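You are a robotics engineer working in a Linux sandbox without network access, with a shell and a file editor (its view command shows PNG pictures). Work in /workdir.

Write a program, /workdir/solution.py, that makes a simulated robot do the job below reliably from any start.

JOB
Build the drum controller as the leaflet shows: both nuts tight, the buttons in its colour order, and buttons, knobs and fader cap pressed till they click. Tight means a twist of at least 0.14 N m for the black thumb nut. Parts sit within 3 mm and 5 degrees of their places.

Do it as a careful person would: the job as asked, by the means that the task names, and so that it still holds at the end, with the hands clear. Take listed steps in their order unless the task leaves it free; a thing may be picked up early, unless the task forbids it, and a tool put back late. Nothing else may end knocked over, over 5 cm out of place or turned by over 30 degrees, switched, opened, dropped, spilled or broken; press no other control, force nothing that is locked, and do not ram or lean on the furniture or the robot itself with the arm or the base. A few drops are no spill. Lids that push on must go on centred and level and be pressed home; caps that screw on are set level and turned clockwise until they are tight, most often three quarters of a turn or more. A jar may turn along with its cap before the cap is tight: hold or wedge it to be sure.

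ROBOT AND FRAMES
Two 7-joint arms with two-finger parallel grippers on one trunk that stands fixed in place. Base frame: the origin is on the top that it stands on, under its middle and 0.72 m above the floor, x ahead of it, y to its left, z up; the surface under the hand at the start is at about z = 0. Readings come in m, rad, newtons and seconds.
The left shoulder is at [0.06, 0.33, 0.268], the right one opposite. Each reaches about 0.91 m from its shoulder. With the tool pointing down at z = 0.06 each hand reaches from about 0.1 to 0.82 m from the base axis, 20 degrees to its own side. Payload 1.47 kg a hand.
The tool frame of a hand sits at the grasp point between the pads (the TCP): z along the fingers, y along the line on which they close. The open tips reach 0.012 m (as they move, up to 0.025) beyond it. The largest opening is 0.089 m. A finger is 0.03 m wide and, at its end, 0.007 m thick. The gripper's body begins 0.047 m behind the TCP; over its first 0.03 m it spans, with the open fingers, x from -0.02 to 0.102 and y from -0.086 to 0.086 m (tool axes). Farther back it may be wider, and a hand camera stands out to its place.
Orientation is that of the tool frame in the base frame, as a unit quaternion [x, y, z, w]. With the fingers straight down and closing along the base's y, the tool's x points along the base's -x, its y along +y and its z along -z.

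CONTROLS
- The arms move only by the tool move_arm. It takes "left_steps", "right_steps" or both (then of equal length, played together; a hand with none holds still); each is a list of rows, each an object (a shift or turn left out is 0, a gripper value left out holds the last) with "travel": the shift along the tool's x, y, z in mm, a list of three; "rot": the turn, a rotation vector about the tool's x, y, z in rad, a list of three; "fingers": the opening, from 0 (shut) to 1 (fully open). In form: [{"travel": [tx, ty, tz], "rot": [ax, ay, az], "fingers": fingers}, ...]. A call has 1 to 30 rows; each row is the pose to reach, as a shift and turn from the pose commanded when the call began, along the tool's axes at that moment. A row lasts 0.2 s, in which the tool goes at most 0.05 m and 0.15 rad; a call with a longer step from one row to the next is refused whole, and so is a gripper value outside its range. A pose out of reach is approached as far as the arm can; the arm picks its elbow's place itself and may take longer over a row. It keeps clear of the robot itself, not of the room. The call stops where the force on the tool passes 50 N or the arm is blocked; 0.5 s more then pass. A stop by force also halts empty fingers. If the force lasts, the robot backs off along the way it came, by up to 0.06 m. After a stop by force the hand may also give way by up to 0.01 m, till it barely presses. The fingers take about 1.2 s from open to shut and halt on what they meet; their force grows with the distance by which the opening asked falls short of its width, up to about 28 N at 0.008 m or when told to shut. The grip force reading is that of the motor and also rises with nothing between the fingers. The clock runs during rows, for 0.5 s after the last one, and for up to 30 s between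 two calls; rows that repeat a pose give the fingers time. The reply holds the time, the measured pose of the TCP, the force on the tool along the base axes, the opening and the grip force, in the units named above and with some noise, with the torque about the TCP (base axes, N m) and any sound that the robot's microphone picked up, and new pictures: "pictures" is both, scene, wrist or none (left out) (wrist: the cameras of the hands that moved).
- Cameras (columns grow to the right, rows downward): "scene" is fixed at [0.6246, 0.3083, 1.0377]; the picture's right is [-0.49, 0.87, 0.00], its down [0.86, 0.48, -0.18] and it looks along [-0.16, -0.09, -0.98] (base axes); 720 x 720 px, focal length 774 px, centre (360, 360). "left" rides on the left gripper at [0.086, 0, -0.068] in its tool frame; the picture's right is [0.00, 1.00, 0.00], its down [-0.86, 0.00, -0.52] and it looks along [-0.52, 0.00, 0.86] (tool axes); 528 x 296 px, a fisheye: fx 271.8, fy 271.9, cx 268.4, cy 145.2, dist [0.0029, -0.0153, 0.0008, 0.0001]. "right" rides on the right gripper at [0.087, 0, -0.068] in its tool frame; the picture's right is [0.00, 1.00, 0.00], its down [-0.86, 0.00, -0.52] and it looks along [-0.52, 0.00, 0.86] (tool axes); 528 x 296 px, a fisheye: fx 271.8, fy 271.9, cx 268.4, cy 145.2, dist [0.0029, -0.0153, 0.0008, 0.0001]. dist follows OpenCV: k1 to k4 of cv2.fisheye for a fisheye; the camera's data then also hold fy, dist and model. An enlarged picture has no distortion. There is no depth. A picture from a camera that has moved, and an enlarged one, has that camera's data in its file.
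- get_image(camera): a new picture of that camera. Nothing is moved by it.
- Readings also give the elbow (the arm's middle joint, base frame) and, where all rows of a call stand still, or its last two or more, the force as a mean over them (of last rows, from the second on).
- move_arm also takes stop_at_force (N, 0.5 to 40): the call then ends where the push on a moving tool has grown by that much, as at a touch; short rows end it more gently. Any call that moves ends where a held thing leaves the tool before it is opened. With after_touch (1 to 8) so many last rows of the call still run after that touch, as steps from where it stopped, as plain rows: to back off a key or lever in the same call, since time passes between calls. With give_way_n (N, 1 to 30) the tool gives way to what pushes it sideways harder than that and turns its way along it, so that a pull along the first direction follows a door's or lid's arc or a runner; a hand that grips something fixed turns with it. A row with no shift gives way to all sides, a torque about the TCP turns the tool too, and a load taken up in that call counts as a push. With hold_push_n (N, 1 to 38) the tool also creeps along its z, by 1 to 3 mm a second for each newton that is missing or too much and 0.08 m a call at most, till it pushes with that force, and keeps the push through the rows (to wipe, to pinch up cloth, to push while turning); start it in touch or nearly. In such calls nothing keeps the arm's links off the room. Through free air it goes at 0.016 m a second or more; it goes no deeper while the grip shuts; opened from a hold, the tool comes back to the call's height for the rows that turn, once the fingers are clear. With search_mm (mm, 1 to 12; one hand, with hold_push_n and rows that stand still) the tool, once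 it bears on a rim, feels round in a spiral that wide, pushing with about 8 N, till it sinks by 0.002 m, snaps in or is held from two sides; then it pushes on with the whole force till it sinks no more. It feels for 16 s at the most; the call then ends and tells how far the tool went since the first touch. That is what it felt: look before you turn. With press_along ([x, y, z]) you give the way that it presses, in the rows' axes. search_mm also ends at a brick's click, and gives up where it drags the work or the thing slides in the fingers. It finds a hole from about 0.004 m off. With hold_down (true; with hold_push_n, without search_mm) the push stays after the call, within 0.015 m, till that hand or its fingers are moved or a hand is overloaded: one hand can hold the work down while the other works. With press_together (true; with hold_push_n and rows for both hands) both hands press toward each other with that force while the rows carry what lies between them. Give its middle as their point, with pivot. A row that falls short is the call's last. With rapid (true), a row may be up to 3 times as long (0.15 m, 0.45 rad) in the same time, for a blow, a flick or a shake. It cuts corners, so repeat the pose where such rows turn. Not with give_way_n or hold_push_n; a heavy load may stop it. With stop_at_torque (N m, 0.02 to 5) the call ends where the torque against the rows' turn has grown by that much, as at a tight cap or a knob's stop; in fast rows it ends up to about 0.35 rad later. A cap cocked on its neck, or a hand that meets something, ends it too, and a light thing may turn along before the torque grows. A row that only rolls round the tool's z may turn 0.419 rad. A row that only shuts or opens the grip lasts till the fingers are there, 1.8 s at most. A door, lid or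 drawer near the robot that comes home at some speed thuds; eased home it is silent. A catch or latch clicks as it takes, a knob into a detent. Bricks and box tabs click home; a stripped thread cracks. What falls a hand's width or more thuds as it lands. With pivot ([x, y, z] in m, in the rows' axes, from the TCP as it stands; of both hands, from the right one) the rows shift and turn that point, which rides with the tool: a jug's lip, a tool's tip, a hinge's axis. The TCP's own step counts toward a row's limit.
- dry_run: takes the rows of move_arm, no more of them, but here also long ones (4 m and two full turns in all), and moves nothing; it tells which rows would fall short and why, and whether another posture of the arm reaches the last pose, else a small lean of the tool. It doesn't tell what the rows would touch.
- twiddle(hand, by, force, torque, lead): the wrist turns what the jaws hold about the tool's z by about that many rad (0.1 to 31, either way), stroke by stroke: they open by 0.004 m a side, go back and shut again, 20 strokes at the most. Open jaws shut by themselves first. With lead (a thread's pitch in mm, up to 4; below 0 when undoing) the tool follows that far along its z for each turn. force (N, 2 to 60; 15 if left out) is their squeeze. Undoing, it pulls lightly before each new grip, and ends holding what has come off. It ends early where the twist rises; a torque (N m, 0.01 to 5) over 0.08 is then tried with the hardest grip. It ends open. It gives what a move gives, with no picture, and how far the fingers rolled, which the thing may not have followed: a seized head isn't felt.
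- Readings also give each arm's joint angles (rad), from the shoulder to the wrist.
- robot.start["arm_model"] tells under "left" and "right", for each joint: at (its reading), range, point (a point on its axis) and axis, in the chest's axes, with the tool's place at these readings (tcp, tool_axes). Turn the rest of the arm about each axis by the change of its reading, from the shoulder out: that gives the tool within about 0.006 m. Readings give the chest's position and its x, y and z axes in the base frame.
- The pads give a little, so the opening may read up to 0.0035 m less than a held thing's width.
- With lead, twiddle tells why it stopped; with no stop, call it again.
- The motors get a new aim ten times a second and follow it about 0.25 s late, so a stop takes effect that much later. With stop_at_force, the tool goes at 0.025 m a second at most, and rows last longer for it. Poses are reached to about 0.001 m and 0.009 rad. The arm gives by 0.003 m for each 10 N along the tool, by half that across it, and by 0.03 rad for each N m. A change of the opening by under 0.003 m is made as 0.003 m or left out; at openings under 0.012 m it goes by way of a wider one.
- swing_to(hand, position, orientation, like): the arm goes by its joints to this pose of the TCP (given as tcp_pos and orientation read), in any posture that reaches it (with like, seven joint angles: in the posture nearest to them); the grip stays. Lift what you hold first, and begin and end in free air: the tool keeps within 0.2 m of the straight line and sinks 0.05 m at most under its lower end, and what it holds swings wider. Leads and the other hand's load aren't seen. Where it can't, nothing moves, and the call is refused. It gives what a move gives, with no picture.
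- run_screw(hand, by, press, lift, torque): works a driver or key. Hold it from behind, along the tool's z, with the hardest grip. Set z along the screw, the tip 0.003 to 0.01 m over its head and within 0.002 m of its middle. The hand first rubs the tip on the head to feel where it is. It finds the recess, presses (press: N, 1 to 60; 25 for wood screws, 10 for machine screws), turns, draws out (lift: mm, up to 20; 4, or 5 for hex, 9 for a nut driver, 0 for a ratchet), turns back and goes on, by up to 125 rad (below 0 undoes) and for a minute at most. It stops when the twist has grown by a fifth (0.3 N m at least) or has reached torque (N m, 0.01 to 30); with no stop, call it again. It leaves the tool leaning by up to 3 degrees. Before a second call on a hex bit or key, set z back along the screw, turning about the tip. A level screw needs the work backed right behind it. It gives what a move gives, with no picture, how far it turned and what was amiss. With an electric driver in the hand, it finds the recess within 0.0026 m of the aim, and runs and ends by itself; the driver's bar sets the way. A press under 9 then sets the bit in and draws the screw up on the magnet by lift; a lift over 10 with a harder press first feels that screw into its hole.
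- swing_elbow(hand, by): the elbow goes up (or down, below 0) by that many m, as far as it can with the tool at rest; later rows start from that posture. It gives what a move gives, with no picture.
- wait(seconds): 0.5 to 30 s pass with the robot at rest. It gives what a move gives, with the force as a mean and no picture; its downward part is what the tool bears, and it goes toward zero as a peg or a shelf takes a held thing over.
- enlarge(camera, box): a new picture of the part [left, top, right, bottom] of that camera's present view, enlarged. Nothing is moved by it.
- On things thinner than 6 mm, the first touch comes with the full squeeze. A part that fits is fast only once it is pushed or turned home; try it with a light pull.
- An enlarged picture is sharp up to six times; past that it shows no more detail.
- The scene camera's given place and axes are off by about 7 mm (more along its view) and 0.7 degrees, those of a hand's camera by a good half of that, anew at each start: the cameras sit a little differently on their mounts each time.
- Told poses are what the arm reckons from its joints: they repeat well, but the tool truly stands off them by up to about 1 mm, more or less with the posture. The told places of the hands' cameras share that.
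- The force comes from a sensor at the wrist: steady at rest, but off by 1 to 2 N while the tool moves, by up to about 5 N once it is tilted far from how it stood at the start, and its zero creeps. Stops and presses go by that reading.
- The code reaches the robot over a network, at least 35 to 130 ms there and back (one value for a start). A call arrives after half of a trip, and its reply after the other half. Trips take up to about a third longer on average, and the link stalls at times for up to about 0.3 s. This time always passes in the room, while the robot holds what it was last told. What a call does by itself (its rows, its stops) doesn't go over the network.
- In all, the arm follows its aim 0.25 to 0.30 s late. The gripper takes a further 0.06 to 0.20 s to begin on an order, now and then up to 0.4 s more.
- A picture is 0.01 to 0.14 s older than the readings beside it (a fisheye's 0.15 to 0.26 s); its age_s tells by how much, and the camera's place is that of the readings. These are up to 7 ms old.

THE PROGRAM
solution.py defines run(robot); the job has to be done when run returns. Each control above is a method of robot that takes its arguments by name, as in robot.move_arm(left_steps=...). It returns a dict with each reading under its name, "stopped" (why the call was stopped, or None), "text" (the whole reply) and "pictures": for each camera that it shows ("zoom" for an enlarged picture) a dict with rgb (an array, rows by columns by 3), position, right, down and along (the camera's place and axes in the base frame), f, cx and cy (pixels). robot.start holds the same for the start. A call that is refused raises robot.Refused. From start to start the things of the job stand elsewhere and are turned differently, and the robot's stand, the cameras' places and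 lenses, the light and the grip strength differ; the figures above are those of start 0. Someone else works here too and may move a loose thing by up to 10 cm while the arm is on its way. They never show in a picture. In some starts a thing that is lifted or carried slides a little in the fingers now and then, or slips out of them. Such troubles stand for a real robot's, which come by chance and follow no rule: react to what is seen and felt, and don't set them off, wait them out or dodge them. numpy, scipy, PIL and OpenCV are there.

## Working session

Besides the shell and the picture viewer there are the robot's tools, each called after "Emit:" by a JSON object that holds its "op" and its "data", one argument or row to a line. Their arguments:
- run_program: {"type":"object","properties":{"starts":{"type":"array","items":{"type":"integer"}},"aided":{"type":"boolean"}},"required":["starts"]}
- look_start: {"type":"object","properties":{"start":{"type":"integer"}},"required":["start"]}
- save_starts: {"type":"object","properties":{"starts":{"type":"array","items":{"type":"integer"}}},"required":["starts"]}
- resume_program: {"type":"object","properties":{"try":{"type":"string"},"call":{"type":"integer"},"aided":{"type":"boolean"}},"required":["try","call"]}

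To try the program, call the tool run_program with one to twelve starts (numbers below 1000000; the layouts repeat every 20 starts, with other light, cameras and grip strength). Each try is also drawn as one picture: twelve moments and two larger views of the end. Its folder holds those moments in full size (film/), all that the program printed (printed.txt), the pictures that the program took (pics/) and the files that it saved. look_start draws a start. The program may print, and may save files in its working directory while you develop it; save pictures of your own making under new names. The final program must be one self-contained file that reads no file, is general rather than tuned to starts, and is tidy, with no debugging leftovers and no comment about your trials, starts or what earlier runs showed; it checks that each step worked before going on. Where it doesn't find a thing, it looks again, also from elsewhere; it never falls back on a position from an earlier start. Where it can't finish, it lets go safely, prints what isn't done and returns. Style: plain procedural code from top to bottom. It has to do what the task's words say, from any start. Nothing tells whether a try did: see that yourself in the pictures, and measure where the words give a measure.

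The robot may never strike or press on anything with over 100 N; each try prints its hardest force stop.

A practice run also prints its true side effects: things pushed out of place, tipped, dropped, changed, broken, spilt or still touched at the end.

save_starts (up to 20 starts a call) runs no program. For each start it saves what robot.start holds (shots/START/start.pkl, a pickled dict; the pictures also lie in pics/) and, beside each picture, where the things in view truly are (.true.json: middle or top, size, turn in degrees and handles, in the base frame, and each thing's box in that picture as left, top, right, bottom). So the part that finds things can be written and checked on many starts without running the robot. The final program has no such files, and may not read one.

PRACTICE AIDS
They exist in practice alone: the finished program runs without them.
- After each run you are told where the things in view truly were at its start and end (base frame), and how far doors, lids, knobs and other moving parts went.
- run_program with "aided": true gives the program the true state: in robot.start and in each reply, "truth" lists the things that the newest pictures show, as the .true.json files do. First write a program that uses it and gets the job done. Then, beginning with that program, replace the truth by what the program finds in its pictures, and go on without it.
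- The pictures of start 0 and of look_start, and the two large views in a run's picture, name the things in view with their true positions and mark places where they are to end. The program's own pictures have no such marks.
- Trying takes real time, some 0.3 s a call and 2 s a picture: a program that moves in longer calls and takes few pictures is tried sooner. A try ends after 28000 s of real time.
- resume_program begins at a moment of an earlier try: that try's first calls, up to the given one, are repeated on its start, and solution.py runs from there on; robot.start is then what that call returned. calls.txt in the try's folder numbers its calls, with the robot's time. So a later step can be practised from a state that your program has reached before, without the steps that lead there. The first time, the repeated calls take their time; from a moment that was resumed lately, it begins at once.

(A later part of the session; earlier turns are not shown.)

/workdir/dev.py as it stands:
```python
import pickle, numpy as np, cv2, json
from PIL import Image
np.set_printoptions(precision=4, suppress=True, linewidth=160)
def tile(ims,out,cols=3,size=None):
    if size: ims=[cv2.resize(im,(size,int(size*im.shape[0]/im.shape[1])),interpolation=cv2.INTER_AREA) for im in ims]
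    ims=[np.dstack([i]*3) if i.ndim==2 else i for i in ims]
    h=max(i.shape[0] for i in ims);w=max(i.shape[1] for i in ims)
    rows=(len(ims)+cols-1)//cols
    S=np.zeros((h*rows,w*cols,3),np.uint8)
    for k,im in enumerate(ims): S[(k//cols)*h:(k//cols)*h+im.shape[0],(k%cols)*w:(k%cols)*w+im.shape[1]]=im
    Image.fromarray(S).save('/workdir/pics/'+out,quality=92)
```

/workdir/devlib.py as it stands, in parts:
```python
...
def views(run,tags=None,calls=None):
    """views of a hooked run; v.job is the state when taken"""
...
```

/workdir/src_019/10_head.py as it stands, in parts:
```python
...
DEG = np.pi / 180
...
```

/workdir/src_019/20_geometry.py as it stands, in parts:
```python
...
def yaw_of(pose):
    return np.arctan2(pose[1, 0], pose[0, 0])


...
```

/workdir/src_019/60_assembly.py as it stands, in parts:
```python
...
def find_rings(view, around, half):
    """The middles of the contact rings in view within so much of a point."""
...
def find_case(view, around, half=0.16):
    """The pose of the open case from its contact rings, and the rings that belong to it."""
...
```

Emit:
{"op": "run_program", "data": {
  "starts": [60,61,62,63,64,65,66,67,68,69,70,71],
  "aided": true
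}}

```text
start 60: the program ran to its end; ended at 217 s after 141 calls; force stops 0; side effects: none; picture: runs/024_start60/film.png
truly, at the start (base frame, m): controller case middle [0.51, 0.133, 0.035], turned 175.0 degrees; face plate middle [0.771, 0.11, 0.038], turned 175.0 degrees; black thumb nut middle [0.325, 0.337, 0.011], turned 176.0 degrees; black thumb nut middle [0.352, 0.123, 0.016], turned 65.0 degrees; red drum button middle [0.467, 0.297, 0.024], turned -108.0 degrees; red drum button middle [0.797, 0.262, 0.024], turned -152.0 degrees; yellow drum button middle [0.308, 0.209, 0.024], turned 6.0 degrees; white drum button middle [0.642, 0.274, 0.024], turned 155.0 degrees; blue drum button middle [0.588, 0.287, 0.024], turned 10.0 degrees; green drum button middle [0.384, 0.289, 0.024], turned 21.0 degrees; green drum button middle [0.694, 0.278, 0.024], turned -141.0 degrees; white drum button middle [0.512, 0.267, 0.024], turned 175.0 degrees; orange encoder knob middle [0.208, 0.117, 0.018], turned 126.0 degrees; orange encoder knob middle [0.236, 0.231, 0.018], turned 108.0 degrees; fader cap middle [0.355, 0.04, 0.017], turned -129.0 degrees; leaflet middle [0.387, -0.169, 0.133], turned 169.0 degrees
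truly, at the end (base frame, m): controller case middle [0.51, 0.133, 0.035], turned 175.0 degrees; face plate middle [0.511, 0.134, 0.06], turned 175.0 degrees; black thumb nut middle [0.325, 0.337, 0.011], turned 176.0 degrees; black thumb nut middle [0.352, 0.123, 0.016], turned 65.0 degrees; red drum button middle [0.467, 0.297, 0.024], turned -108.0 degrees; red drum button middle [0.797, 0.262, 0.024], turned -152.0 degrees; yellow drum button middle [0.308, 0.209, 0.024], turned 6.0 degrees; white drum button middle [0.642, 0.274, 0.024], turned 155.0 degrees; blue drum button middle [0.588, 0.287, 0.024], turned 10.0 degrees; green drum button middle [0.384, 0.289, 0.024], turned 21.0 degrees; green drum button middle [0.694, 0.278, 0.024], turned -141.0 degrees; white drum button middle [0.512, 0.267, 0.024], turned 175.0 degrees; orange encoder knob middle [0.208, 0.117, 0.018], turned 126.0 degrees; orange encoder knob middle [0.236, 0.231, 0.018], turned 108.0 degrees; fader cap middle [0.355, 0.04, 0.017], turned -129.0 degrees; blue work board middle [0.557, 0.154, 0.012], turned 175.0 degrees
test plate_rails
Mishap: the thing slipped in the fingers.
OK

start 61: the program ran to its end; ended at 243 s after 155 calls; force stops 0; side effects: none; picture: runs/024_start61/film.png
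truly, at the start (base frame, m): controller case middle [0.465, 0.163, 0.035], turned 179.0 degrees; face plate middle [0.727, 0.161, 0.038], turned 179.0 degrees; black thumb nut middle [0.235, 0.294, 0.016], turned 99.0 degrees; black thumb nut middle [0.244, 0.178, 0.016], turned -133.0 degrees; red drum button middle [0.396, 0.297, 0.024], turned 179.0 degrees; red drum button middle [0.738, 0.272, 0.024], turned 113.0 degrees; yellow drum button middle [0.181, 0.329, 0.024], turned -144.0 degrees; white drum button middle [0.531, 0.367, 0.014], turned -173.0 degrees; blue drum button middle [0.585, 0.273, 0.024], turned 66.0 degrees; green drum button middle [0.111, 0.169, 0.015], turned 58.0 degrees; green drum button middle [0.519, 0.284, 0.024], turned 74.0 degrees; white drum button middle [0.756, 0.327, 0.024], turned 163.0 degrees; orange encoder knob middle [0.188, 0.251, 0.018], turned -104.0 degrees; orange encoder knob middle [0.445, 0.303, 0.018], turned 1.0 degrees; fader cap middle [0.334, 0.027, 0.011], turned -34.0 degrees; leaflet middle [0.586, -0.125, 0.133], turned -178.0 degrees
truly, at the end (base frame, m): controller case middle [0.465, 0.164, 0.035], turned 180.0 degrees; face plate middle [0.465, 0.164, 0.06], turned 180.0 degrees; black thumb nut middle [0.235, 0.294, 0.016], turned 99.0 degrees; black thumb nut middle [0.244, 0.178, 0.016], turned -133.0 degrees; red drum button middle [0.396, 0.297, 0.024], turned 179.0 degrees; red drum button middle [0.738, 0.272, 0.024], turned 113.0 degrees; yellow drum button middle [0.181, 0.329, 0.024], turned -144.0 degrees; white drum button middle [0.531, 0.367, 0.014], turned -173.0 degrees; blue drum button middle [0.585, 0.273, 0.024], turned 66.0 degrees; green drum button middle [0.111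, 0.169, 0.015], turned 58.0 degrees; green drum button middle [0.519, 0.284, 0.024], turned 74.0 degrees; white drum button middle [0.756, 0.328, 0.024], turned 163.0 degrees; orange encoder knob middle [0.188, 0.251, 0.018], turned -104.0 degrees; orange encoder knob middle [0.445, 0.303, 0.018], turned 1.0 degrees; fader cap middle [0.334, 0.027, 0.011], turned -34.0 degrees; blue work board middle [0.51, 0.188, 0.012], turned 179.0 degrees
test plate_case
Mishap: the thing slipped in the fingers.
OK

start 62: the program ran to its end; ended at 37 s after 27 calls; force stops 0; side effects: none; picture: runs/024_start62/film.png
truly, at the start (base frame, m): controller case middle [0.492, 0.131, 0.035], turned -104.0 degrees; face plate middle [0.713, 0.113, 0.038], turned 171.0 degrees; black thumb nut middle [0.149, 0.245, 0.011], turned 81.0 degrees; black thumb nut middle [0.254, 0.153, 0.016], turned -6.0 degrees; red drum button middle [0.264, 0.234, 0.024], turned 117.0 degrees; red drum button middle [0.752, 0.255, 0.024], turned 134.0 degrees; yellow drum button middle [0.322, 0.304, 0.024], turned 19.0 degrees; white drum button middle [0.387, 0.22, 0.024], turned -45.0 degrees; blue drum button middle [0.651, 0.273, 0.024], turned 62.0 degrees; green drum button middle [0.22, 0.3, 0.024], turned -129.0 degrees; green drum button middle [0.517, 0.34, 0.014], turned -176.0 degrees; white drum button middle [0.467, 0.289, 0.024], turned 171.0 degrees; orange encoder knob middle [0.35, 0.162, 0.018], turned -79.0 degrees; orange encoder knob middle [0.263, 0.355, 0.018], turned -179.0 degrees; fader cap middle [0.346, 0.072, 0.017], turned -139.0 degrees; leaflet middle [0.569, -0.16, 0.133], turned 165.0 degrees
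truly, at the end (base frame, m): controller case middle [0.492, 0.131, 0.035], turned -104.0 degrees; face plate middle [0.713, 0.113, 0.038], turned 171.0 degrees; black thumb nut middle [0.149, 0.245, 0.011], turned 81.0 degrees; black thumb nut middle [0.254, 0.153, 0.016], turned -6.0 degrees; red drum button middle [0.264, 0.234, 0.024], turned 117.0 degrees; red drum button middle [0.752, 0.255, 0.024], turned 134.0 degrees; yellow drum button middle [0.322, 0.304, 0.024], turned 19.0 degrees; white drum button middle [0.387, 0.22, 0.024], turned -45.0 degrees; blue drum button middle [0.651, 0.273, 0.024], turned 62.0 degrees; green drum button middle [0.22, 0.3, 0.024], turned -129.0 degrees; green drum button middle [0.517, 0.34, 0.014], turned -176.0 degrees; white drum button middle [0.467, 0.289, 0.024], turned 171.0 degrees; orange encoder knob middle [0.35, 0.162, 0.018], turned -79.0 degrees; orange encoder knob middle [0.263, 0.355, 0.018], turned -179.0 degrees; fader cap middle [0.346, 0.072, 0.017], turned -139.0 degrees; blue work board middle [0.503, 0.173, 0.012], turned 171.0 degrees
LAN[L]; places=[]
                                            ~~~~~~~~~~~^^^^^
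  File "solution.py", line 2085, in quick_start
    park_right_arm(job); locate_board(job); locate_case(job)
                                            ~~~~~~~~~~~^^^^^
  File "solution.py", line 1493, in locate_case
    calibrate_camera(job)
    ~~~~~~~~~~~~~~~~^^^^^
  File "solution.py", line 2189, in g
    try: r=f(*a,**k)
           ~^^^^^^^^
  File "solution.py", line 869, in calibrate_camera
    raise Trouble("the contact rings were seen too seldom")
<run_path>.Trouble: the contact rings were seen too seldom

start 63: the program ran to its end; ended at 244 s after 158 calls; force stops 0; side effects: none; picture: runs/024_start63/film.png
truly, at the start (base frame, m): controller case middle [0.513, 0.127, 0.035], turned 174.0 degrees; face plate middle [0.773, 0.098, 0.038], turned 174.0 degrees; black thumb nut middle [0.335, 0.265, 0.016], turned -47.0 degrees; black thumb nut middle [0.193, 0.22, 0.007], turned 104.0 degrees; red drum button middle [0.479, 0.254, 0.024], turned 0.0 degrees; red drum button middle [0.864, 0.199, 0.024], turned -162.0 degrees; yellow drum button middle [0.217, 0.129, 0.024], turned 165.0 degrees; white drum button middle [0.752, 0.244, 0.024], turned 68.0 degrees; blue drum button middle [0.577, 0.254, 0.024], turned 174.0 degrees; green drum button middle [0.273, 0.183, 0.024], turned -173.0 degrees; green drum button middle [0.68, 0.256, 0.024], turned -10.0 degrees; white drum button middle [0.23, 0.276, 0.024], turned 55.0 degrees; orange encoder knob middle [0.374, 0.182, 0.018], turned -156.0 degrees; orange encoder knob middle [0.27, 0.321, 0.018], turned 110.0 degrees; fader cap middle [0.442, 0.03, 0.017], turned 47.0 degrees; leaflet middle [0.481, -0.151, 0.133], turned -179.0 degrees
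truly, at the end (base frame, m): controller case middle [0.513, 0.127, 0.035], turned 174.0 degrees; face plate middle [0.513, 0.127, 0.06], turned 174.0 degrees; black thumb nut middle [0.335, 0.265, 0.016], turned -47.0 degrees; black thumb nut middle [0.193, 0.22, 0.007], turned 104.0 degrees; red drum button middle [0.479, 0.254, 0.024], turned 0.0 degrees; red drum button middle [0.864, 0.199, 0.024], turned -162.0 degrees; yellow drum button middle [0.217, 0.129, 0.024], turned 165.0 degrees; white drum button middle [0.752, 0.244, 0.024], turned 68.0 degrees; blue drum button middle [0.577, 0.254, 0.024], turned 174.0 degrees; green drum button middle [0.273, 0.183, 0.024], turned -173.0 degrees; green drum button middle [0.68, 0.256, 0.024], turned -10.0 degrees; white drum button middle [0.23, 0.276, 0.024], turned 55.0 degrees; orange encoder knob middle [0.374, 0.182, 0.018], turned -156.0 degrees; orange encoder knob middle [0.27, 0.321, 0.018], turned 110.0 degrees; fader cap middle [0.442, 0.03, 0.017], turned 47.0 degrees; blue work board middle [0.56, 0.147, 0.012], turned 174.0 degrees
test plate_mid0.7
Mishap: the thing slipped in the fingers.
OK

start 64: the program ran to its end; ended at 640 s after 428 calls; force stops 0; side effects: none; picture: runs/024_start64/film.png
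truly, at the start (base frame, m): controller case middle [0.447, 0.228, 0.035], turned -179.0 degrees; face plate middle [0.709, 0.234, 0.038], turned -179.0 degrees; black thumb nut middle [0.168, 0.351, 0.016], turned 179.0 degrees; black thumb nut middle [0.245, 0.387, 0.016], turned 121.0 degrees; red drum button middle [0.63, 0.35, 0.024], turned 0.0 degrees; red drum button middle [0.599, 0.424, 0.014], turned 3.0 degrees; yellow drum button middle [0.321, 0.357, 0.024], turned 97.0 degrees; white drum button middle [0.518, 0.339, 0.024], turned -143.0 degrees; blue drum button middle [0.313, 0.419, 0.014], turned -143.0 degrees; green drum button middle [0.403, 0.431, 0.014], turned 142.0 degrees; green drum button middle [0.676, 0.432, 0.014], turned -170.0 degrees; white drum button middle [0.237, 0.242, 0.024], turned 5.0 degrees; orange encoder knob middle [0.214, 0.329, 0.018], turned -87.0 degrees; orange encoder knob middle [0.174, 0.19, 0.018], turned 66.0 degrees; fader cap middle [0.318, 0.123, 0.017], turned 43.0 degrees; leaflet middle [0.544, -0.064, 0.133], turned -177.0 degrees
truly, at the end (base frame, m): controller case middle [0.447, 0.228, 0.035], turned -179.0 degrees; face plate middle [0.446, 0.228, 0.06], turned -179.0 degrees; black thumb nut middle [0.168, 0.351, 0.016], turned 179.0 degrees; black thumb nut middle [0.245, 0.387, 0.016], turned 121.0 degrees; red drum button middle [0.63, 0.35, 0.024], turned 0.0 degrees; red drum button middle [0.599, 0.424, 0.014], turned 3.0 degrees; yellow drum button middle [0.321, 0.357, 0.024], turned 97.0 degrees; white drum button middle [0.518, 0.339, 0.024], turned -143.0 degrees; blue drum button middle [0.313, 0.419, 0.014], turned -143.0 degrees; green drum button middle [0.403, 0.431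, 0.014], turned 142.0 degrees; green drum button middle [0.676, 0.432, 0.014], turned -170.0 degrees; white drum button middle [0.383, 0.229, 0.045], turned 156.0 degrees; orange encoder knob middle [0.214, 0.329, 0.018], turned -87.0 degrees; orange encoder knob middle [0.174, 0.19, 0.018], turned 66.0 degrees; fader cap middle [0.318, 0.123, 0.017], turned 43.0 degrees; blue work board middle [0.492, 0.254, 0.012], turned -179.0 degrees
test white
Mishap: the thing slipped in the fingers.
OK

start 65: the program ran to its end; ended at 372 s after 277 calls; force stops 0; side effects: none; picture: runs/024_start65/film.png
truly, at the start (base frame, m): controller case middle [0.492, 0.161, 0.035], turned 177.0 degrees; face plate middle [0.753, 0.15, 0.038], turned 177.0 degrees; black thumb nut middle [0.287, 0.268, 0.016], turned 119.0 degrees; black thumb nut middle [0.229, 0.169, 0.016], turned 35.0 degrees; red drum button middle [0.309, 0.15, 0.024], turned -59.0 degrees; red drum button middle [0.77, 0.257, 0.024], turned -94.0 degrees; yellow drum button middle [0.211, 0.245, 0.024], turned 76.0 degrees; white drum button middle [0.558, 0.279, 0.024], turned 180.0 degrees; blue drum button middle [0.438, 0.363, 0.014], turned 108.0 degrees; green drum button middle [0.217, 0.293, 0.024], turned -174.0 degrees; green drum button middle [0.618, 0.36, 0.014], turned 167.0 degrees; white drum button middle [0.664, 0.352, 0.014], turned -168.0 degrees; orange encoder knob middle [0.327, 0.228, 0.018], turned 165.0 degrees; orange encoder knob middle [0.403, 0.354, 0.01], turned 1.0 degrees; fader cap middle [0.427, 0.053, 0.017], turned -105.0 degrees; leaflet middle [0.492, -0.129, 0.133], turned 163.0 degrees
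truly, at the end (base frame, m): controller case middle [0.492, 0.161, 0.035], turned 177.0 degrees; face plate middle [0.492, 0.161, 0.06], turned 177.0 degrees; black thumb nut middle [0.287, 0.268, 0.016], turned 119.0 degrees; black thumb nut middle [0.229, 0.169, 0.016], turned 35.0 degrees; red drum button middle [0.309, 0.15, 0.024], turned -59.0 degrees; red drum button middle [0.77, 0.257, 0.024], turned -94.0 degrees; yellow drum button middle [0.211, 0.245, 0.024], turned 76.0 degrees; white drum button middle [0.558, 0.279, 0.024], turned 180.0 degrees; blue drum button middle [0.438, 0.363, 0.014], turned 108.0 degrees; green drum button middle [0.217, 0.293, 0.024], turned -174.0 degrees; green drum button middle [0.474, 0.203, 0.058], turned 17.0 degrees; white drum button middle [0.664, 0.352, 0.014], turned -168.0 degrees; orange encoder knob middle [0.327, 0.228, 0.018], turned 165.0 degrees; orange encoder knob middle [0.403, 0.354, 0.01], turned 1.0 degrees; fader cap middle [0.427, 0.053, 0.017], turned -105.0 degrees; blue work board middle [0.538, 0.184, 0.012], turned 177.0 degrees
test green
Mishap: the thing slipped in the fingers.
Mishap: the button is no longer where it was.
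Mishap: the button is no longer where it was.
Mishap: the button is no longer where it was.
Mishap: the button is no longer where it was.
Mishap: the button is no longer where it was.
Mishap: the button is no longer where it was.
Mishap: the button is no longer where it was.
FAILED

start 66: the program ran to its end; ended at 718 s after 351 calls; force stops 0; side effects: none; picture: runs/024_start66/film.png
truly, at the start (base frame, m): controller case middle [0.469, 0.222, 0.035], turned -175.0 degrees; face plate middle [0.73, 0.245, 0.038], turned -175.0 degrees; black thumb nut middle [0.207, 0.195, 0.016], turned 27.0 degrees; black thumb nut middle [0.177, 0.33, 0.016], turned -146.0 degrees; red drum button middle [0.381, 0.406, 0.014], turned -165.0 degrees; red drum button middle [0.671, 0.357, 0.024], turned -170.0 degrees; yellow drum button middle [0.298, 0.215, 0.024], turned 99.0 degrees; white drum button middle [0.589, 0.338, 0.024], turned 82.0 degrees; blue drum button middle [0.707, 0.41, 0.024], turned -78.0 degrees; green drum button middle [0.181, 0.271, 0.024], turned -155.0 degrees; green drum button middle [0.741, 0.355, 0.024], turned -139.0 degrees; white drum button middle [0.532, 0.424, 0.014], turned -26.0 degrees; orange encoder knob middle [0.226, 0.299, 0.018], turned -33.0 degrees; orange encoder knob middle [0.24, 0.262, 0.018], turned -98.0 degrees; fader cap middle [0.401, 0.104, 0.017], turned -132.0 degrees; leaflet middle [0.518, -0.048, 0.133], turned -167.0 degrees
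truly, at the end (base frame, m): controller case middle [0.468, 0.222, 0.035], turned -175.0 degrees; face plate middle [0.469, 0.222, 0.06], turned -175.0 degrees; black thumb nut middle [0.571, 0.182, 0.055], turned -6.0 degrees; black thumb nut middle [0.177, 0.33, 0.016], turned -146.0 degrees; red drum button middle [0.381, 0.406, 0.014], turned -165.0 degrees; red drum button middle [0.671, 0.357, 0.024], turned -170.0 degrees; yellow drum button middle [0.298, 0.215, 0.024], turned 99.0 degrees; white drum button middle [0.589, 0.338, 0.024], turned 82.0 degrees; blue drum button middle [0.707, 0.41, 0.024], turned -78.0 degrees; green drum button middle [0.181, 0.271, 0.024], turned -155.0 degrees; green drum button middle [0.74, 0.355, 0.024], turned -139.0 degrees; white drum button middle [0.532, 0.424, 0.014], turned -26.0 degrees; orange encoder knob middle [0.225, 0.299, 0.018], turned -33.0 degrees; orange encoder knob middle [0.24, 0.262, 0.018], turned -98.0 degrees; fader cap middle [0.401, 0.104, 0.017], turned -132.0 degrees; blue work board middle [0.511, 0.251, 0.012], turned -175.0 degrees
test nut
Mishap: the place of the thumb nut is out of reach.
OK

start 67: the program ran to its end; ended at 320 s after 213 calls; force stops 0; side effects: none; picture: runs/024_start67/film.png
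truly, at the start (base frame, m): controller case middle [0.489, 0.215, 0.035], turned -175.0 degrees; face plate middle [0.75, 0.237, 0.038], turned -175.0 degrees; black thumb nut middle [0.314, 0.255, 0.016], turned -175.0 degrees; black thumb nut middle [0.155, 0.229, 0.007], turned -150.0 degrees; red drum button middle [0.318, 0.206, 0.024], turned -127.0 degrees; red drum button middle [0.753, 0.405, 0.024], turned 107.0 degrees; yellow drum button middle [0.251, 0.354, 0.024], turned 54.0 degrees; white drum button middle [0.468, 0.384, 0.024], turned 156.0 degrees; blue drum button middle [0.292, 0.296, 0.024], turned 94.0 degrees; green drum button middle [0.409, 0.409, 0.014], turned 12.0 degrees; green drum button middle [0.77, 0.349, 0.024], turned -128.0 degrees; white drum button middle [0.644, 0.368, 0.024], turned 145.0 degrees; orange encoder knob middle [0.512, 0.407, 0.009], turned 97.0 degrees; orange encoder knob middle [0.238, 0.17, 0.018], turned -25.0 degrees; fader cap middle [0.354, 0.097, 0.017], turned -113.0 degrees; leaflet middle [0.616, -0.057, 0.133], turned -170.0 degrees
truly, at the end (base frame, m): controller case middle [0.489, 0.215, 0.035], turned -175.0 degrees; face plate middle [0.489, 0.214, 0.06], turned -175.0 degrees; black thumb nut middle [0.315, 0.255, 0.016], turned -175.0 degrees; black thumb nut middle [0.155, 0.229, 0.007], turned -150.0 degrees; red drum button middle [0.318, 0.206, 0.024], turned -127.0 degrees; red drum button middle [0.753, 0.405, 0.024], turned 107.0 degrees; yellow drum button middle [0.251, 0.354, 0.024], turned 54.0 degrees; white drum button middle [0.468, 0.384, 0.024], turned 156.0 degrees; blue drum button middle [0.292, 0.296, 0.024], turned 94.0 degrees; green drum button middle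 [0.409, 0.409, 0.014], turned 12.0 degrees; green drum button middle [0.77, 0.349, 0.024], turned -128.0 degrees; white drum button middle [0.644, 0.368, 0.024], turned 145.0 degrees; orange encoder knob middle [0.553, 0.172, 0.059], turned 32.0 degrees; orange encoder knob middle [0.238, 0.17, 0.018], turned -25.0 degrees; fader cap middle [0.354, 0.097, 0.017], turned -113.0 degrees; blue work board middle [0.531, 0.243, 0.012], turned -175.0 degrees
test knob
Mishap: the place of the knob is out of reach.
OK

start 68: the program ran to its end; ended at 466 s after 278 calls; force stops 0; side effects: none; picture: runs/024_start68/film.png
truly, at the start (base frame, m): controller case middle [0.524, 0.14, 0.035], turned 172.0 degrees; face plate middle [0.783, 0.103, 0.038], turned 172.0 degrees; black thumb nut middle [0.277, 0.315, 0.016], turned -132.0 degrees; black thumb nut middle [0.48, 0.338, 0.011], turned 175.0 degrees; red drum button middle [0.393, 0.312, 0.024], turned 77.0 degrees; red drum button middle [0.808, 0.217, 0.024], turned -119.0 degrees; yellow drum button middle [0.258, 0.146, 0.024], turned -5.0 degrees; white drum button middle [0.647, 0.243, 0.024], turned 103.0 degrees; blue drum button middle [0.604, 0.281, 0.024], turned 175.0 degrees; green drum button middle [0.723, 0.318, 0.014], turned 172.0 degrees; green drum button middle [0.868, 0.26, 0.024], turned -89.0 degrees; white drum button middle [0.546, 0.3, 0.024], turned 170.0 degrees; orange encoder knob middle [0.369, 0.26, 0.018], turned 61.0 degrees; orange encoder knob middle [0.344, 0.2, 0.018], turned -145.0 degrees; fader cap middle [0.445, 0.048, 0.017], turned -81.0 degrees; leaflet middle [0.442, -0.151, 0.133], turned 168.0 degrees
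truly, at the end (base frame, m): controller case middle [0.524, 0.14, 0.035], turned 172.0 degrees; face plate middle [0.525, 0.14, 0.06], turned 172.0 degrees; black thumb nut middle [0.277, 0.315, 0.016], turned -132.0 degrees; black thumb nut middle [0.48, 0.338, 0.011], turned 175.0 degrees; red drum button middle [0.393, 0.312, 0.024], turned 77.0 degrees; red drum button middle [0.808, 0.217, 0.024], turned -119.0 degrees; yellow drum button middle [0.258, 0.146, 0.024], turned -5.0 degrees; white drum button middle [0.647, 0.243, 0.024], turned 103.0 degrees; blue drum button middle [0.604, 0.281, 0.024], turned 175.0 degrees; green drum button middle [0.723, 0.318, 0.014], turned 172.0 degrees; green drum button middle [0.868, 0.26, 0.024], turned -89.0 degrees; white drum button middle [0.546, 0.3, 0.024], turned 170.0 degrees; orange encoder knob middle [0.369, 0.26, 0.018], turned 61.0 degrees; orange encoder knob middle [0.344, 0.2, 0.018], turned -145.0 degrees; fader cap middle [0.476, 0.099, 0.057], turned -8.0 degrees; blue work board middle [0.572, 0.159, 0.012], turned 172.0 degrees
test cap
Mishap: the place of the fader cap is out of reach.
OK

start 69: the program ran to its end; ended at 359 s after 157 calls; force stops 0; side effects: none; picture: runs/024_start69/film.png
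truly, at the start (base frame, m): controller case middle [0.506, 0.118, 0.035], turned 174.0 degrees; face plate middle [0.767, 0.089, 0.038], turned 174.0 degrees; black thumb nut middle [0.215, 0.099, 0.016], turned -38.0 degrees; black thumb nut middle [0.375, 0.258, 0.016], turned 96.0 degrees; red drum button middle [0.459, 0.318, 0.014], turned -21.0 degrees; red drum button middle [0.818, 0.219, 0.024], turned -106.0 degrees; yellow drum button middle [0.226, 0.272, 0.024], turned -155.0 degrees; white drum button middle [0.726, 0.241, 0.024], turned 162.0 degrees; blue drum button middle [0.24, 0.207, 0.024], turned -110.0 degrees; green drum button middle [0.335, 0.192, 0.024], turned 14.0 degrees; green drum button middle [0.41, 0.296, 0.024], turned -105.0 degrees; white drum button middle [0.637, 0.226, 0.024], turned 78.0 degrees; orange encoder knob middle [0.284, 0.341, 0.01], turned -179.0 degrees; orange encoder knob middle [0.239, 0.141, 0.018], turned 144.0 degrees; fader cap middle [0.287, 0.093, 0.017], turned 134.0 degrees; leaflet middle [0.451, -0.168, 0.133], turned 178.0 degrees
truly, at the end (base frame, m): controller case middle [0.506, 0.117, 0.035], turned 174.0 degrees; face plate middle [0.506, 0.117, 0.06], turned 173.0 degrees; black thumb nut middle [0.215, 0.099, 0.016], turned -38.0 degrees; black thumb nut middle [0.599, 0.059, 0.055], turned 98.0 degrees; red drum button middle [0.459, 0.318, 0.014], turned -21.0 degrees; red drum button middle [0.818, 0.218, 0.024], turned -106.0 degrees; yellow drum button middle [0.226, 0.272, 0.024], turned -155.0 degrees; white drum button middle [0.726, 0.241, 0.024], turned 162.0 degrees; green drum button middle [0.41, 0.296, 0.024], turned -105.0 degrees; white drum button middle [0.637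, 0.226, 0.024], turned 78.0 degrees; orange encoder knob middle [0.284, 0.341, 0.01], turned -179.0 degrees; orange encoder knob middle [0.239, 0.141, 0.018], turned 144.0 degrees; blue work board middle [0.554, 0.138, 0.012], turned 174.0 degrees; leaflet middle [0.451, -0.168, 0.133], turned 178.0 degrees; creased tea towel middle [0.715, -0.713, 0.16], its own corners [[0.953, -0.589, 0.16], [0.534, -0.555, 0.16], [0.49, -0.824, 0.162], [0.909, -0.858, 0.16]], 100% lying open; ironing board middle [0.685, -0.711, -0.281], turned 175.0 degrees
test recheck
OK

start 70: the program ran to its end; ended at 439 s after 186 calls; force stops 0; side effects: none; picture: runs/024_start70/film.png
truly, at the start (base frame, m): controller case middle [0.483, 0.17, 0.035], turned 180.0 degrees; face plate middle [0.745, 0.168, 0.038], turned 180.0 degrees; black thumb nut middle [0.246, 0.182, 0.016], turned 73.0 degrees; black thumb nut middle [0.293, 0.193, 0.016], turned 108.0 degrees; red drum button middle [0.271, 0.368, 0.014], turned 170.0 degrees; red drum button middle [0.517, 0.364, 0.015], turned 20.0 degrees; yellow drum button middle [0.184, 0.181, 0.024], turned -12.0 degrees; white drum button middle [0.586, 0.359, 0.014], turned -12.0 degrees; blue drum button middle [0.354, 0.288, 0.024], turned -73.0 degrees; green drum button middle [0.668, 0.311, 0.024], turned 69.0 degrees; green drum button middle [0.822, 0.276, 0.024], turned 144.0 degrees; white drum button middle [0.466, 0.278, 0.024], turned -84.0 degrees; orange encoder knob middle [0.358, 0.363, 0.01], turned -178.0 degrees; orange encoder knob middle [0.192, 0.251, 0.018], turned 93.0 degrees; fader cap middle [0.241, 0.131, 0.017], turned 86.0 degrees; leaflet middle [0.405, -0.131,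 0.133], turned 171.0 degrees
truly, at the end (base frame, m): controller case middle [0.484, 0.17, 0.035], turned -180.0 degrees; face plate middle [0.484, 0.171, 0.06], turned 180.0 degrees; black thumb nut middle [0.246, 0.182, 0.016], turned 73.0 degrees; black thumb nut middle [0.583, 0.123, 0.055], turned 123.0 degrees; red drum button middle [0.271, 0.368, 0.014], turned 170.0 degrees; red drum button middle [0.517, 0.364, 0.015], turned 20.0 degrees; yellow drum button middle [0.184, 0.181, 0.024], turned -12.0 degrees; white drum button middle [0.586, 0.359, 0.014], turned -12.0 degrees; blue drum button middle [0.354, 0.288, 0.024], turned -73.0 degrees; green drum button middle [0.668, 0.311, 0.024], turned 69.0 degrees; green drum button middle [0.822, 0.276, 0.024], turned 144.0 degrees; white drum button middle [0.466, 0.278, 0.024], turned -84.0 degrees; orange encoder knob middle [0.358, 0.363, 0.01], turned -178.0 degrees; orange encoder knob middle [0.192, 0.251, 0.018], turned 93.0 degrees; fader cap middle [0.241, 0.131, 0.017], turned 86.0 degrees; blue work board middle [0.528, 0.194, 0.012], turned 180.0 degrees
test tilt9
Mishap: the thumb nut did not get tight.
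OK

start 71: the program ran to its end; ended at 375 s after 257 calls; force stops 0; side effects: none; picture: runs/024_start71/film.png
truly, at the start (base frame, m): controller case middle [0.51, 0.138, 0.035], turned -98.0 degrees; face plate middle [0.771, 0.16, 0.038], turned 178.0 degrees; black thumb nut middle [0.559, 0.287, 0.016], turned -20.0 degrees; black thumb nut middle [0.281, 0.281, 0.016], turned -152.0 degrees; red drum button middle [0.394, 0.259, 0.024], turned -7.0 degrees; red drum button middle [0.782, 0.361, 0.014], turned -13.0 degrees; yellow drum button middle [0.234, 0.312, 0.024], turned -118.0 degrees; white drum button middle [0.487, 0.372, 0.014], turned 11.0 degrees; blue drum button middle [0.637, 0.324, 0.024], turned 112.0 degrees; green drum button middle [0.24, 0.197, 0.024], turned -24.0 degrees; green drum button middle [0.365, 0.165, 0.024], turned 87.0 degrees; white drum button middle [0.38, 0.317, 0.024], turned 25.0 degrees; orange encoder knob middle [0.237, 0.258, 0.018], turned 27.0 degrees; orange encoder knob middle [0.163, 0.195, 0.009], turned -146.0 degrees; fader cap middle [0.384, 0.038, 0.011], turned -2.0 degrees; leaflet middle [0.514, -0.155, 0.133], turned 166.0 degrees
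truly, at the end (base frame, m): controller case middle [0.509, 0.138, 0.035], turned -97.0 degrees; face plate middle [0.508, 0.138, 0.06], turned -97.0 degrees; black thumb nut middle [0.559, 0.287, 0.016], turned -20.0 degrees; black thumb nut middle [0.281, 0.281, 0.016], turned -152.0 degrees; red drum button middle [0.394, 0.259, 0.024], turned -7.0 degrees; red drum button middle [0.782, 0.361, 0.014], turned -13.0 degrees; yellow drum button middle [0.234, 0.312, 0.024], turned -118.0 degrees; white drum button middle [0.487, 0.372, 0.014], turned 11.0 degrees; blue drum button middle [0.514, 0.201, 0.045], turned 37.0 degrees; green drum button middle [0.24, 0.197, 0.024], turned -24.0 degrees; green drum button middle [0.509, 0.159, 0.045], turned 54.0 degrees; white drum button middle [0.38, 0.317, 0.024], turned 25.0 degrees; orange encoder knob middle [0.237, 0.258, 0.018], turned 27.0 degrees; orange encoder knob middle [0.163, 0.195, 0.009], turned -146.0 degrees; fader cap middle [0.384, 0.038, 0.011], turned -2.0 degrees; blue work board middle [0.555, 0.192, 0.012], turned 178.0 degrees
test moved
Mishap: the case is no longer where it was.
Mishap: the button did not go in.
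OK
```

```bash
cd /workdir; cat runs/024_start62/log.txt | head -5; cat runs/024_start62/calls.txt | tr '\n' ';'; cat > exp/w1.py <<'E'
from devlib import *
ims=[]
for v in views('024_start62'):
    case,n,r=find_case(v,v.point,0.1 if v.tag!='survey' else .16)
    print(v.tag,v.point,None if case is None else (case[:2,3],yaw_of(case)/DEG),n,len(find_rings(v,v.point,0.1)))
    ims.append(v.rgb.astype(np.uint8))
tile(ims,'w1.png',4,300)
E
timeout 300 python3 exp/w1.py
```

```text
   6    9.6  calibrate_camera 
  27   36.4   !! TROUBLE in calibrate_camera : the contact rings were seen too seldom
  27   36.4  Traceback (most recent call last):
  File "solution.py", line 2226, in run
    try: _run(Spy(robot))
1 1.6 s move_arm;2 4.1 s swing_to;3 4.2 s get_image;4 8.0 s swing_to;5 9.6 s wait;6 9.6 s enlarge;7 13.2 s swing_to;8 14.8 s wait;9 14.8 s enlarge;10 17.0 s swing_to;11 18.6 s wait;12 18.6 s enlarge;13 20.8 s swing_to;14 22.3 s wait;15 22.4 s enlarge;16 24.0 s swing_to;17 25.5 s wait;18 25.6 s enlarge;19 27.7 s swing_to;20 29.3 s wait;21 29.3 s enlarge;22 31.5 s swing_to;23 33.0 s wait;24 33.1 s enlarge;25 34.9 s swing_to;26 36.4 s wait;27 36.5 s enlarge;survey [0.4654 0.1876 0.009 ] (array([0.4497, 0.146 ]), np.float64(75.53856930037932)) [0 1 2 3 4 5 6 7] 6
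calibrate_camera [0.4719 0.1402 0.0253] (array([0.4938, 0.126 ]), np.float64(-104.41175580592275)) [0 1 2 3 4 5 6 7] 8
calibrate_camera [0.4719 0.1402 0.0253] (array([0.4966, 0.1297]), np.float64(-104.47631862418622)) [1 2 3 4 5 6 7] 7
calibrate_camera [0.4719 0.1402 0.0253] (array([0.4947, 0.134 ]), np.float64(-104.48080110287698)) [0 1 2 3 4 5 6 7] 8
calibrate_camera [0.4719 0.1402 0.0253] (array([0.4949, 0.1339]), np.float64(-104.53569431563598)) [0 1 2 3 4 5 6 7] 8
calibrate_camera [0.4719 0.1402 0.0253] (array([0.49  , 0.1337]), np.float64(-104.45075911875969)) [0 1 2 3 4 5 6 7] 8
calibrate_camera [0.4719 0.1402 0.0253] (array([0.4879, 0.1296]), np.float64(-104.51243856719287)) [0 2 3 4 5 6 7] 7
calibrate_camera [0.4719 0.1402 0.0253] (array([0.489 , 0.1332]), np.float64(-104.45357163797941)) [0 1 2 3 4 5 6 7] 8
```

View /workdir/pics/w1.png

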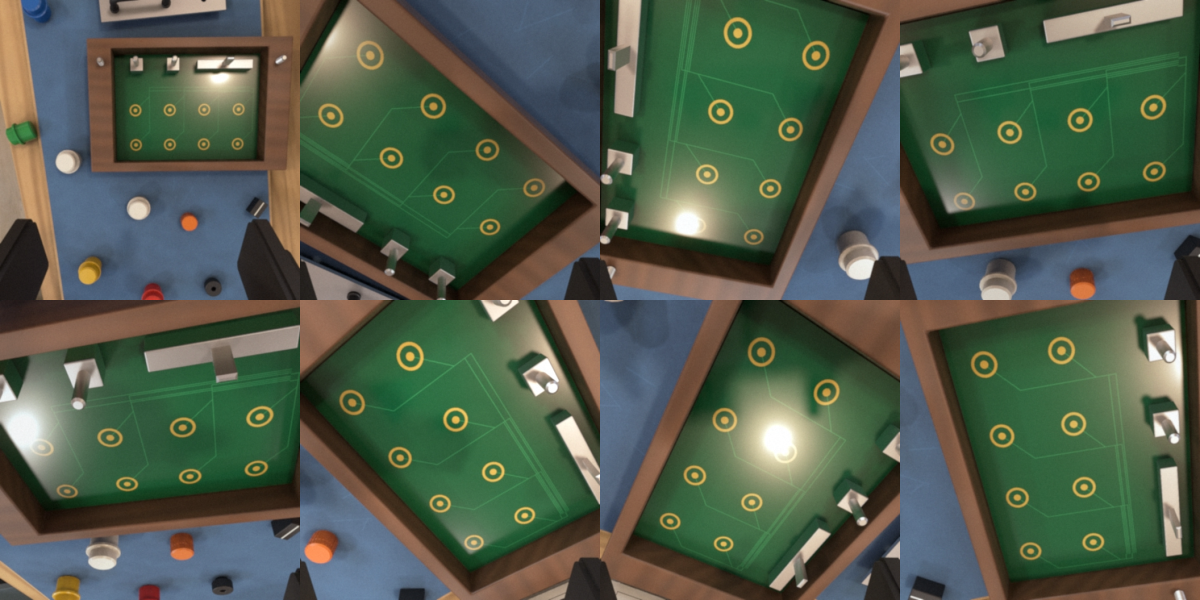

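```bash
cd /workdir && sed -n '/@@@@/,$p' runs/024_start69/log.txt | cut -c1-150 | head -18; sed -n '/@@@@/,$p' runs/024_start70/log.txt | cut -c1-260 | grep -v "text:" | head -30; sed -n '/@@@@/,$p' runs/024_start65/log.txt | cut -c1-200 | head -18
```

```text
 139  339.2   @@@@ inject
 140  339.2   nut yaw [99.0]
 143  342.4   m0 [0.04, -0.04, -0.02] [99.0]
 144  343.5   0 [-0.17, -0.17, 0.19] [-0.5, 0.3, -0.4] -2.206 
 145  344.5   1 [-0.09, -0.11, 0.14] [-0.4, 0.5, -0.2] -2.219 
 147  345.6   2 [-0.06, -0.07, 0.17] [0.0, -0.1, -0.3] -2.224 [98.0]
 148  346.7   3 [0.02, -0.01, 0.27] [-0.6, 0.2, -0.1] -2.241 
 149  346.7   [98.0]
 152  350.7   press_home 
 155  353.4    * move_arm {'hold_push_n': 6} tcp [600.3  58.3  86.5] F [-3.0, 1.4, 6.6] w 0.0   
 156  355.2    * move_arm {'hold_push_n': 1} tcp [599.2  58.3  86.2] F [-0.5, 0.5, 0.4] w 0.0   
 157  358.9  END real 591
 150  220.3    @@@@ inject
 152  221.4    * move_arm {'stop_at_force': 3} tcp [578.3 119.7  87.1] F [-0.1, 0.0, 0.2] w 0.0216   stopped in row 4 (left hand): touch
 153  223.0    * move_arm {'hold_push_n': 6} tcp [578.8 119.4  87.1] F [-0.6, -0.2, 5.2] w 0.0216   
 154  226.8    * move_arm {'hold_push_n': 1} tcp [577.3 120.6  85.6] F [-0.2, -0.6, 0.0] w 0.0216   
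 155  228.7    * move_arm {'hold_push_n': 10, 'search_mm': 4} tcp [577.  119.9  82.3] F [0.1, 0.1, 0.6] w 0.0211   stopped in row 6 (left hand): it sank and bears again, or is held from two sides; the commanded pose is now the measured one
 156  238.1    * move_arm {'hold_push_n': 1} tcp [577.  119.9  82.3] F [0.5, 0.0, 0.3] w 0.0211   
 156  239.9   set_in -> foot off [ 0.15 -0.55  5.75]
 156  239.9   screw_tight 
 157  239.9    * twiddle {} tcp [576.8 120.2  83.5] F [0.0, 0.1, -0.1] w 0.0328 19.722  
 158  304.7    * twiddle {} tcp [575.9 119.4  89.3] F [-0.4, -0.1, 0.9] w 0.0 6.754  the grip shut on nothing
 158  353.3    !! TROUBLE in screw_tight : the thumb nut did not get tight
 158  353.3  recover 
 161  358.1   look_at_work 
 164  361.7    fit_plate -> 0.97 [-0.42 -0.73  0.17] [0.   0.   0.56]
 164  361.7  fit_small_part ======== black thumb nut [-99.  48.] real 551
 164  361.7   search_parts 
 165  363.7    look_at_work 
 168  366.5     fit_plate -> 0.99 [ 0.29 -0.1  -0.13] [0. 0. 0.]
 168  366.5    seen_at -> black thumb nut [583. 122.  57.] t0 s0.82 [black thumb nut e[ 0.08  0.05 -0.15] t0]
 168  366.5   take_hold black thumb nut [583. 122.  57.] t0 s0.82 [black thumb nut e[ 0.08  0.05 -0.15] t0] lean 0 w22 cost 0.0 drop 0.0 right 0
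 172  372.9    score in take_hold 0.81
 174  376.8   take_hold -> w 21.6
 175  376.8   look_in_hand -> 0.7 w21.6 f28 [-0.52  0.05 -0.15] [ 0.  -1.3  0. ] [black thumb nut e[-0.19 -0.04  0.  ] t0]
 178  381.0   is_fast -> True
 178  381.0   screw_tight 
 179  381.0    * twiddle {} tcp [583.3 122.4  77.5] F [-0.2, 0.3, -0.1] w 0.0337 11.868  the twist at the wrist rose to the torque asked for
 181  431.2   press_home 
 184  433.9    * move_arm {'hold_push_n': 6} tcp [583.1 121.8  86.4] F [-2.7, 0.2, 5.7] w 0.0   
 185  435.8    * move_arm {'hold_push_n': 1} tcp [582.4 122.2  86.4] F [-0.2, 0.0, 0.2] w 0.0   
 186  439.3  END real 687
 167  238.1    @@@@ inject
 175  249.2    !! TROUBLE in set_in : the thing slipped in the fingers
 175  249.2  recover 
 178  253.5   look_at_work 
 181  257.1    fit_plate -> 0.92 [-0.17  0.21  0.22] [ 0.    0.   -0.01]
 181  257.1  fit_small_part ======== green button [-21.  -2.] real 333
 181  257.1   search_parts 
 182  259.0    look_at_work 
 185  261.6     fit_plate -> 0.93 [-0.02 -0.    0.2 ] [ 0.    0.   -0.01]
 185  261.6    seen_at -> green button [473. 206.  47.] t0 s0.75 [green drum button e[ -0.93   2.51 -11.5 ] t158]
 185  261.6   take_hold green button [473. 206.  47.] t0 s0.75 [green drum button e[ -0.93   2.51 -11.5 ] t158] lean 0 w23 cost 0.0 drop 0.0 right 0
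 189  266.9    score in take_hold 0.24
 189  266.9    !! TROUBLE in take_hold : the button is no longer where it was
 189  266.9  recover 
 192  271.1   look_at_work 
 195  274.1    fit_plate -> 0.93 [-0.06 -0.   -0.15] [0.   0.   0.02]
 195  274.1  fit_small_part ======== green button [-21.  -2.] real 350
 195  274.1   search_parts 
```

```bash
cd /workdir && for s in 64 66 68; do echo == $s; sed -n '/@@@@/,$p' runs/024_start$s/log.txt | grep -E "inspect|take_hold [a-z]|TROUBLE|spot_on|seen_at|take_stock" | cut -c1-170 | head -24; done; echo == 71; sed -n '/@@@@/,$p' runs/024_start71/log.txt | cut -c1-200 | sed -n '14,28p'
```

```text
== 64
 180  262.2    !! TROUBLE in set_in : the thing slipped in the fingers
 214  308.7    take_stock 
 222  328.2     inspect -> (0.83) black thumb nut [244. 387.  16.] t0 s0.84 [black thumb nut e[-0.5   0.16 -0.03] t0]
 231  344.9     inspect -> (0.36) white button [265. 413.  17.] t99 s0.08 [black thumb nut e[19.93 25.55  1.01] t0]
 263  375.2     inspect -> (0.33) white button [109. 302.  12.] t89 s0.00 
 274  393.6     inspect -> (0.33) white button [442.  13.  15.] t170 s0.05 
 283  406.1     inspect -> (0.31) white button [412.  15.  12.] t80 s0.02 
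 293  421.6     inspect -> (0.28) white button [519. 390.  22.] t173 s0.03 
 302  435.4     inspect -> (0.27) white button [372. 395.  25.] t80 s0.06 
 312  449.5     inspect -> (0.27) white button [516. 388.  24.] t80 s0.04 
 322  466.4     inspect -> (0.26) white button [715.  31.  10.] t76 s0.00 
 335  483.5     inspect -> (0.26) white button [562.  25.  14.] t86 s0.08 
 335  483.5    take_stock -> 12 parts
 335  483.5    spot_on_plate 
 345  508.9    inspect -> (0.55) white button [374. 165.  64.] t179 s0.54 [white drum button e[0.21 0.2  0.75] t180]
 345  508.9    take_hold white button [374. 165.  64.] t179 s0.54 [white drum button e[0.21 0.2  0.75] t180] lean 30 w29 cost 4.2 drop 2.6 right 82
 374  560.3     inspect -> (0.54) white button [426. 361.  23.] t81 s0.73 [white drum button e[-0.11  0.58 -0.06] t81]
 374  560.3    take_hold white button [426. 361.  23.] t81 s0.73 [white drum button e[-0.11  0.58 -0.06] t81] lean 15 w29 cost 2.1 drop 0.0 right 72
 401  600.4     inspect -> (0.73) white button [455. 360.  24.] t0 s0.83 [white drum button e[0.35 0.08 0.3 ] t0]
 401  600.4   take_hold white button [455. 360.  24.] t0 s0.83 [white drum button e[0.35 0.08 0.3 ] t0] lean 0 w23 cost 0.0 drop 0.0 right 0
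== 66
 159  234.8    !! TROUBLE in set_in : the place of the thumb nut is out of reach
 194  283.0    take_stock 
 201  303.2     inspect -> (0.90) blue button [707. 410.  24.] t0 s0.81 [blue drum button e[-0.26  0.09  0.3 ] t0]
 211  315.6     inspect -> (0.46) black fader cap [907.   9.   9.] t86 s0.30 
 220  334.9     inspect -> (0.42) black fader cap [791. 299.  17.] t89 s0.32 
 230  355.7     inspect -> (0.40) black fader cap [656. 287.  17.] t89 s0.30 
 239  374.8     inspect -> (0.36) black fader cap [795. 252.  16.] t95 s0.21 
 252  397.1     inspect -> (0.29) black fader cap [660. 254.  16.] t88 s0.19 
 265  420.2     inspect -> (0.27) black fader cap [664. 232.  17.] t144 s0.20 
 265  420.2    take_stock -> 12 parts
 265  420.2    spot_on_plate 
 276  455.2    inspect -> (0.78) black thumb nut [529. 189.  62.] t126 s0.71 [black thumb nut e[-0.5   0.09  0.65] t127]
 276  455.2    take_hold black thumb nut [529. 189.  62.] t126 s0.71 [black thumb nut e[-0.5   0.09  0.65] t127] lean 30 w22 cost 0.4 drop 0.0 right 37
 299  495.5     inspect -> (0.71) black thumb nut [298. 125.  21.] t90 s0.63 [black thumb nut e[-0.41 -0.63  0.74] t90]
 299  495.5    take_hold black thumb nut [298. 125.  21.] t90 s0.63 [black thumb nut e[-0.41 -0.63  0.74] t90] lean 15 w22 cost 4.0 drop 0.1 right 70
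 322  534.5     inspect -> (0.63) black thumb nut [483. 354.  16.] t0 s0.78 [black thumb nut e[-0.69 -0.93 -0.03] t0]
 322  534.5   take_hold black thumb nut [483. 354.  16.] t0 s0.78 [black thumb nut e[-0.69 -0.93 -0.03] t0] lean 0 w22 cost 0.0 drop 0.0 right 0
== 68
 120  189.1    !! TROUBLE in set_in : the place of the fader cap is out of reach
 155  234.5    take_stock 
 155  234.5     inspect -> (0.51) black fader cap [147. 380.  11.] t116 s0.00 
 155  234.5     inspect -> (0.45) black fader cap [ 897. -159.   10.] t117 s0.00 
 164  259.1     inspect -> (0.40) black fader cap [281. 391.   8.] t95 s0.12 
 176  280.7     inspect -> (0.36) black fader cap [721. 162.  15.] t90 s0.30 
 188  299.0     inspect -> (0.35) black fader cap [137. 410.  12.] t89 s0.15 
 198  319.4     inspect -> (0.33) black fader cap [846.  82.  16.] t88 s0.21 
 211  342.4     inspect -> (0.28) black fader cap [719. 150.  17.] t96 s0.20 
 224  366.1     inspect -> (0.25) black fader cap [714. 110.  15.] t85 s0.19 
 224  366.1    take_stock -> 12 parts
 224  366.1    spot_on_plate 
 231  395.2    inspect -> (0.67) black fader cap [456.  94.  56.] t0 s0.70 [fader cap e[-0.21  0.13 -0.42] t0]
 231  395.2    take_hold black fader cap [456.  94.  56.] t0 s0.70 [fader cap e[-0.21  0.13 -0.42] t0] lean 0 w22 cost 0.8 drop 0.0 right 0
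 251  426.8     inspect -> (0.70) black fader cap [319.  87.  16.] t0 s0.68 [fader cap e[-0.33  0.21 -0.5 ] t0]
 251  426.8   take_hold black fader cap [319.  87.  16.] t0 s0.68 [fader cap e[-0.33  0.21 -0.5 ] t0] lean 0 w22 cost 0.2 drop 0.0 right 0
== 71
 190  266.6    fit_plate -> 1.00 [ 0.13 -0.26 -0.05] [0.   0.   0.03]
 190  266.6  fit_small_part ======== green button [-21.  -2.] real 371
 190  266.6   take_hold green button [357. 125.  24.] t0 s0.88 [green drum button e[ 0.26 -0.45  0.3 ] t0] lean 0 w23 cost 0.0 drop 0.0 right 0
 194  270.4    score in take_hold 0.93
 196  274.1   take_hold -> w 22.9
 197  274.1   look_in_hand -> 0.4 w22.9 f28 [-0.24 -0.11 -0.01] [-0.    0.42 -0.  ] [green drum button e[-0.01 -0.33  0.31] t0]
 198  275.7   set_in 
 202  280.1    look_in_hand -> 1.1 w22.6 f28 [0.94 0.02 0.08] [ 0.   -0.68 -0.  ] [green drum button e[ 0.46 -2.17  3.73] t0]
 203  280.1    fit_plate -> 0.99 [-0.28  0.3   0.14] [ 0.    0.   -0.01]
 206  282.9    * move_arm {'stop_at_force': 3} tcp [509.4 159.5  81.5] F [0.6, -0.3, -0.5] w 0.0226   stopped in row 13 (left hand): touch
 207  286.1    * move_arm {'hold_push_n': 6} tcp [509.8 159.   81.4] F [0.4, 0.1, 5.7] w 0.0226   
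 208  289.8    * move_arm {'hold_push_n': 1} tcp [509.3 159.4  81.4] F [2.4, -1.4, 1.7] w 0.0226   
 209  291.6    * move_arm {'hold_push_n': 10, 'search_mm': 4} tcp [509.7 159.1  81.3] F [-3.2, 1.9, 9.4] w 0.0226   
 210  308.8    * move_arm {'hold_push_n': 1} tcp [509.4 157.7  81.3] F [-0.4, 0.5, 1.1] w 0.0226   
 210  310.6    !! TROUBLE in set_in : the button did not go in
```

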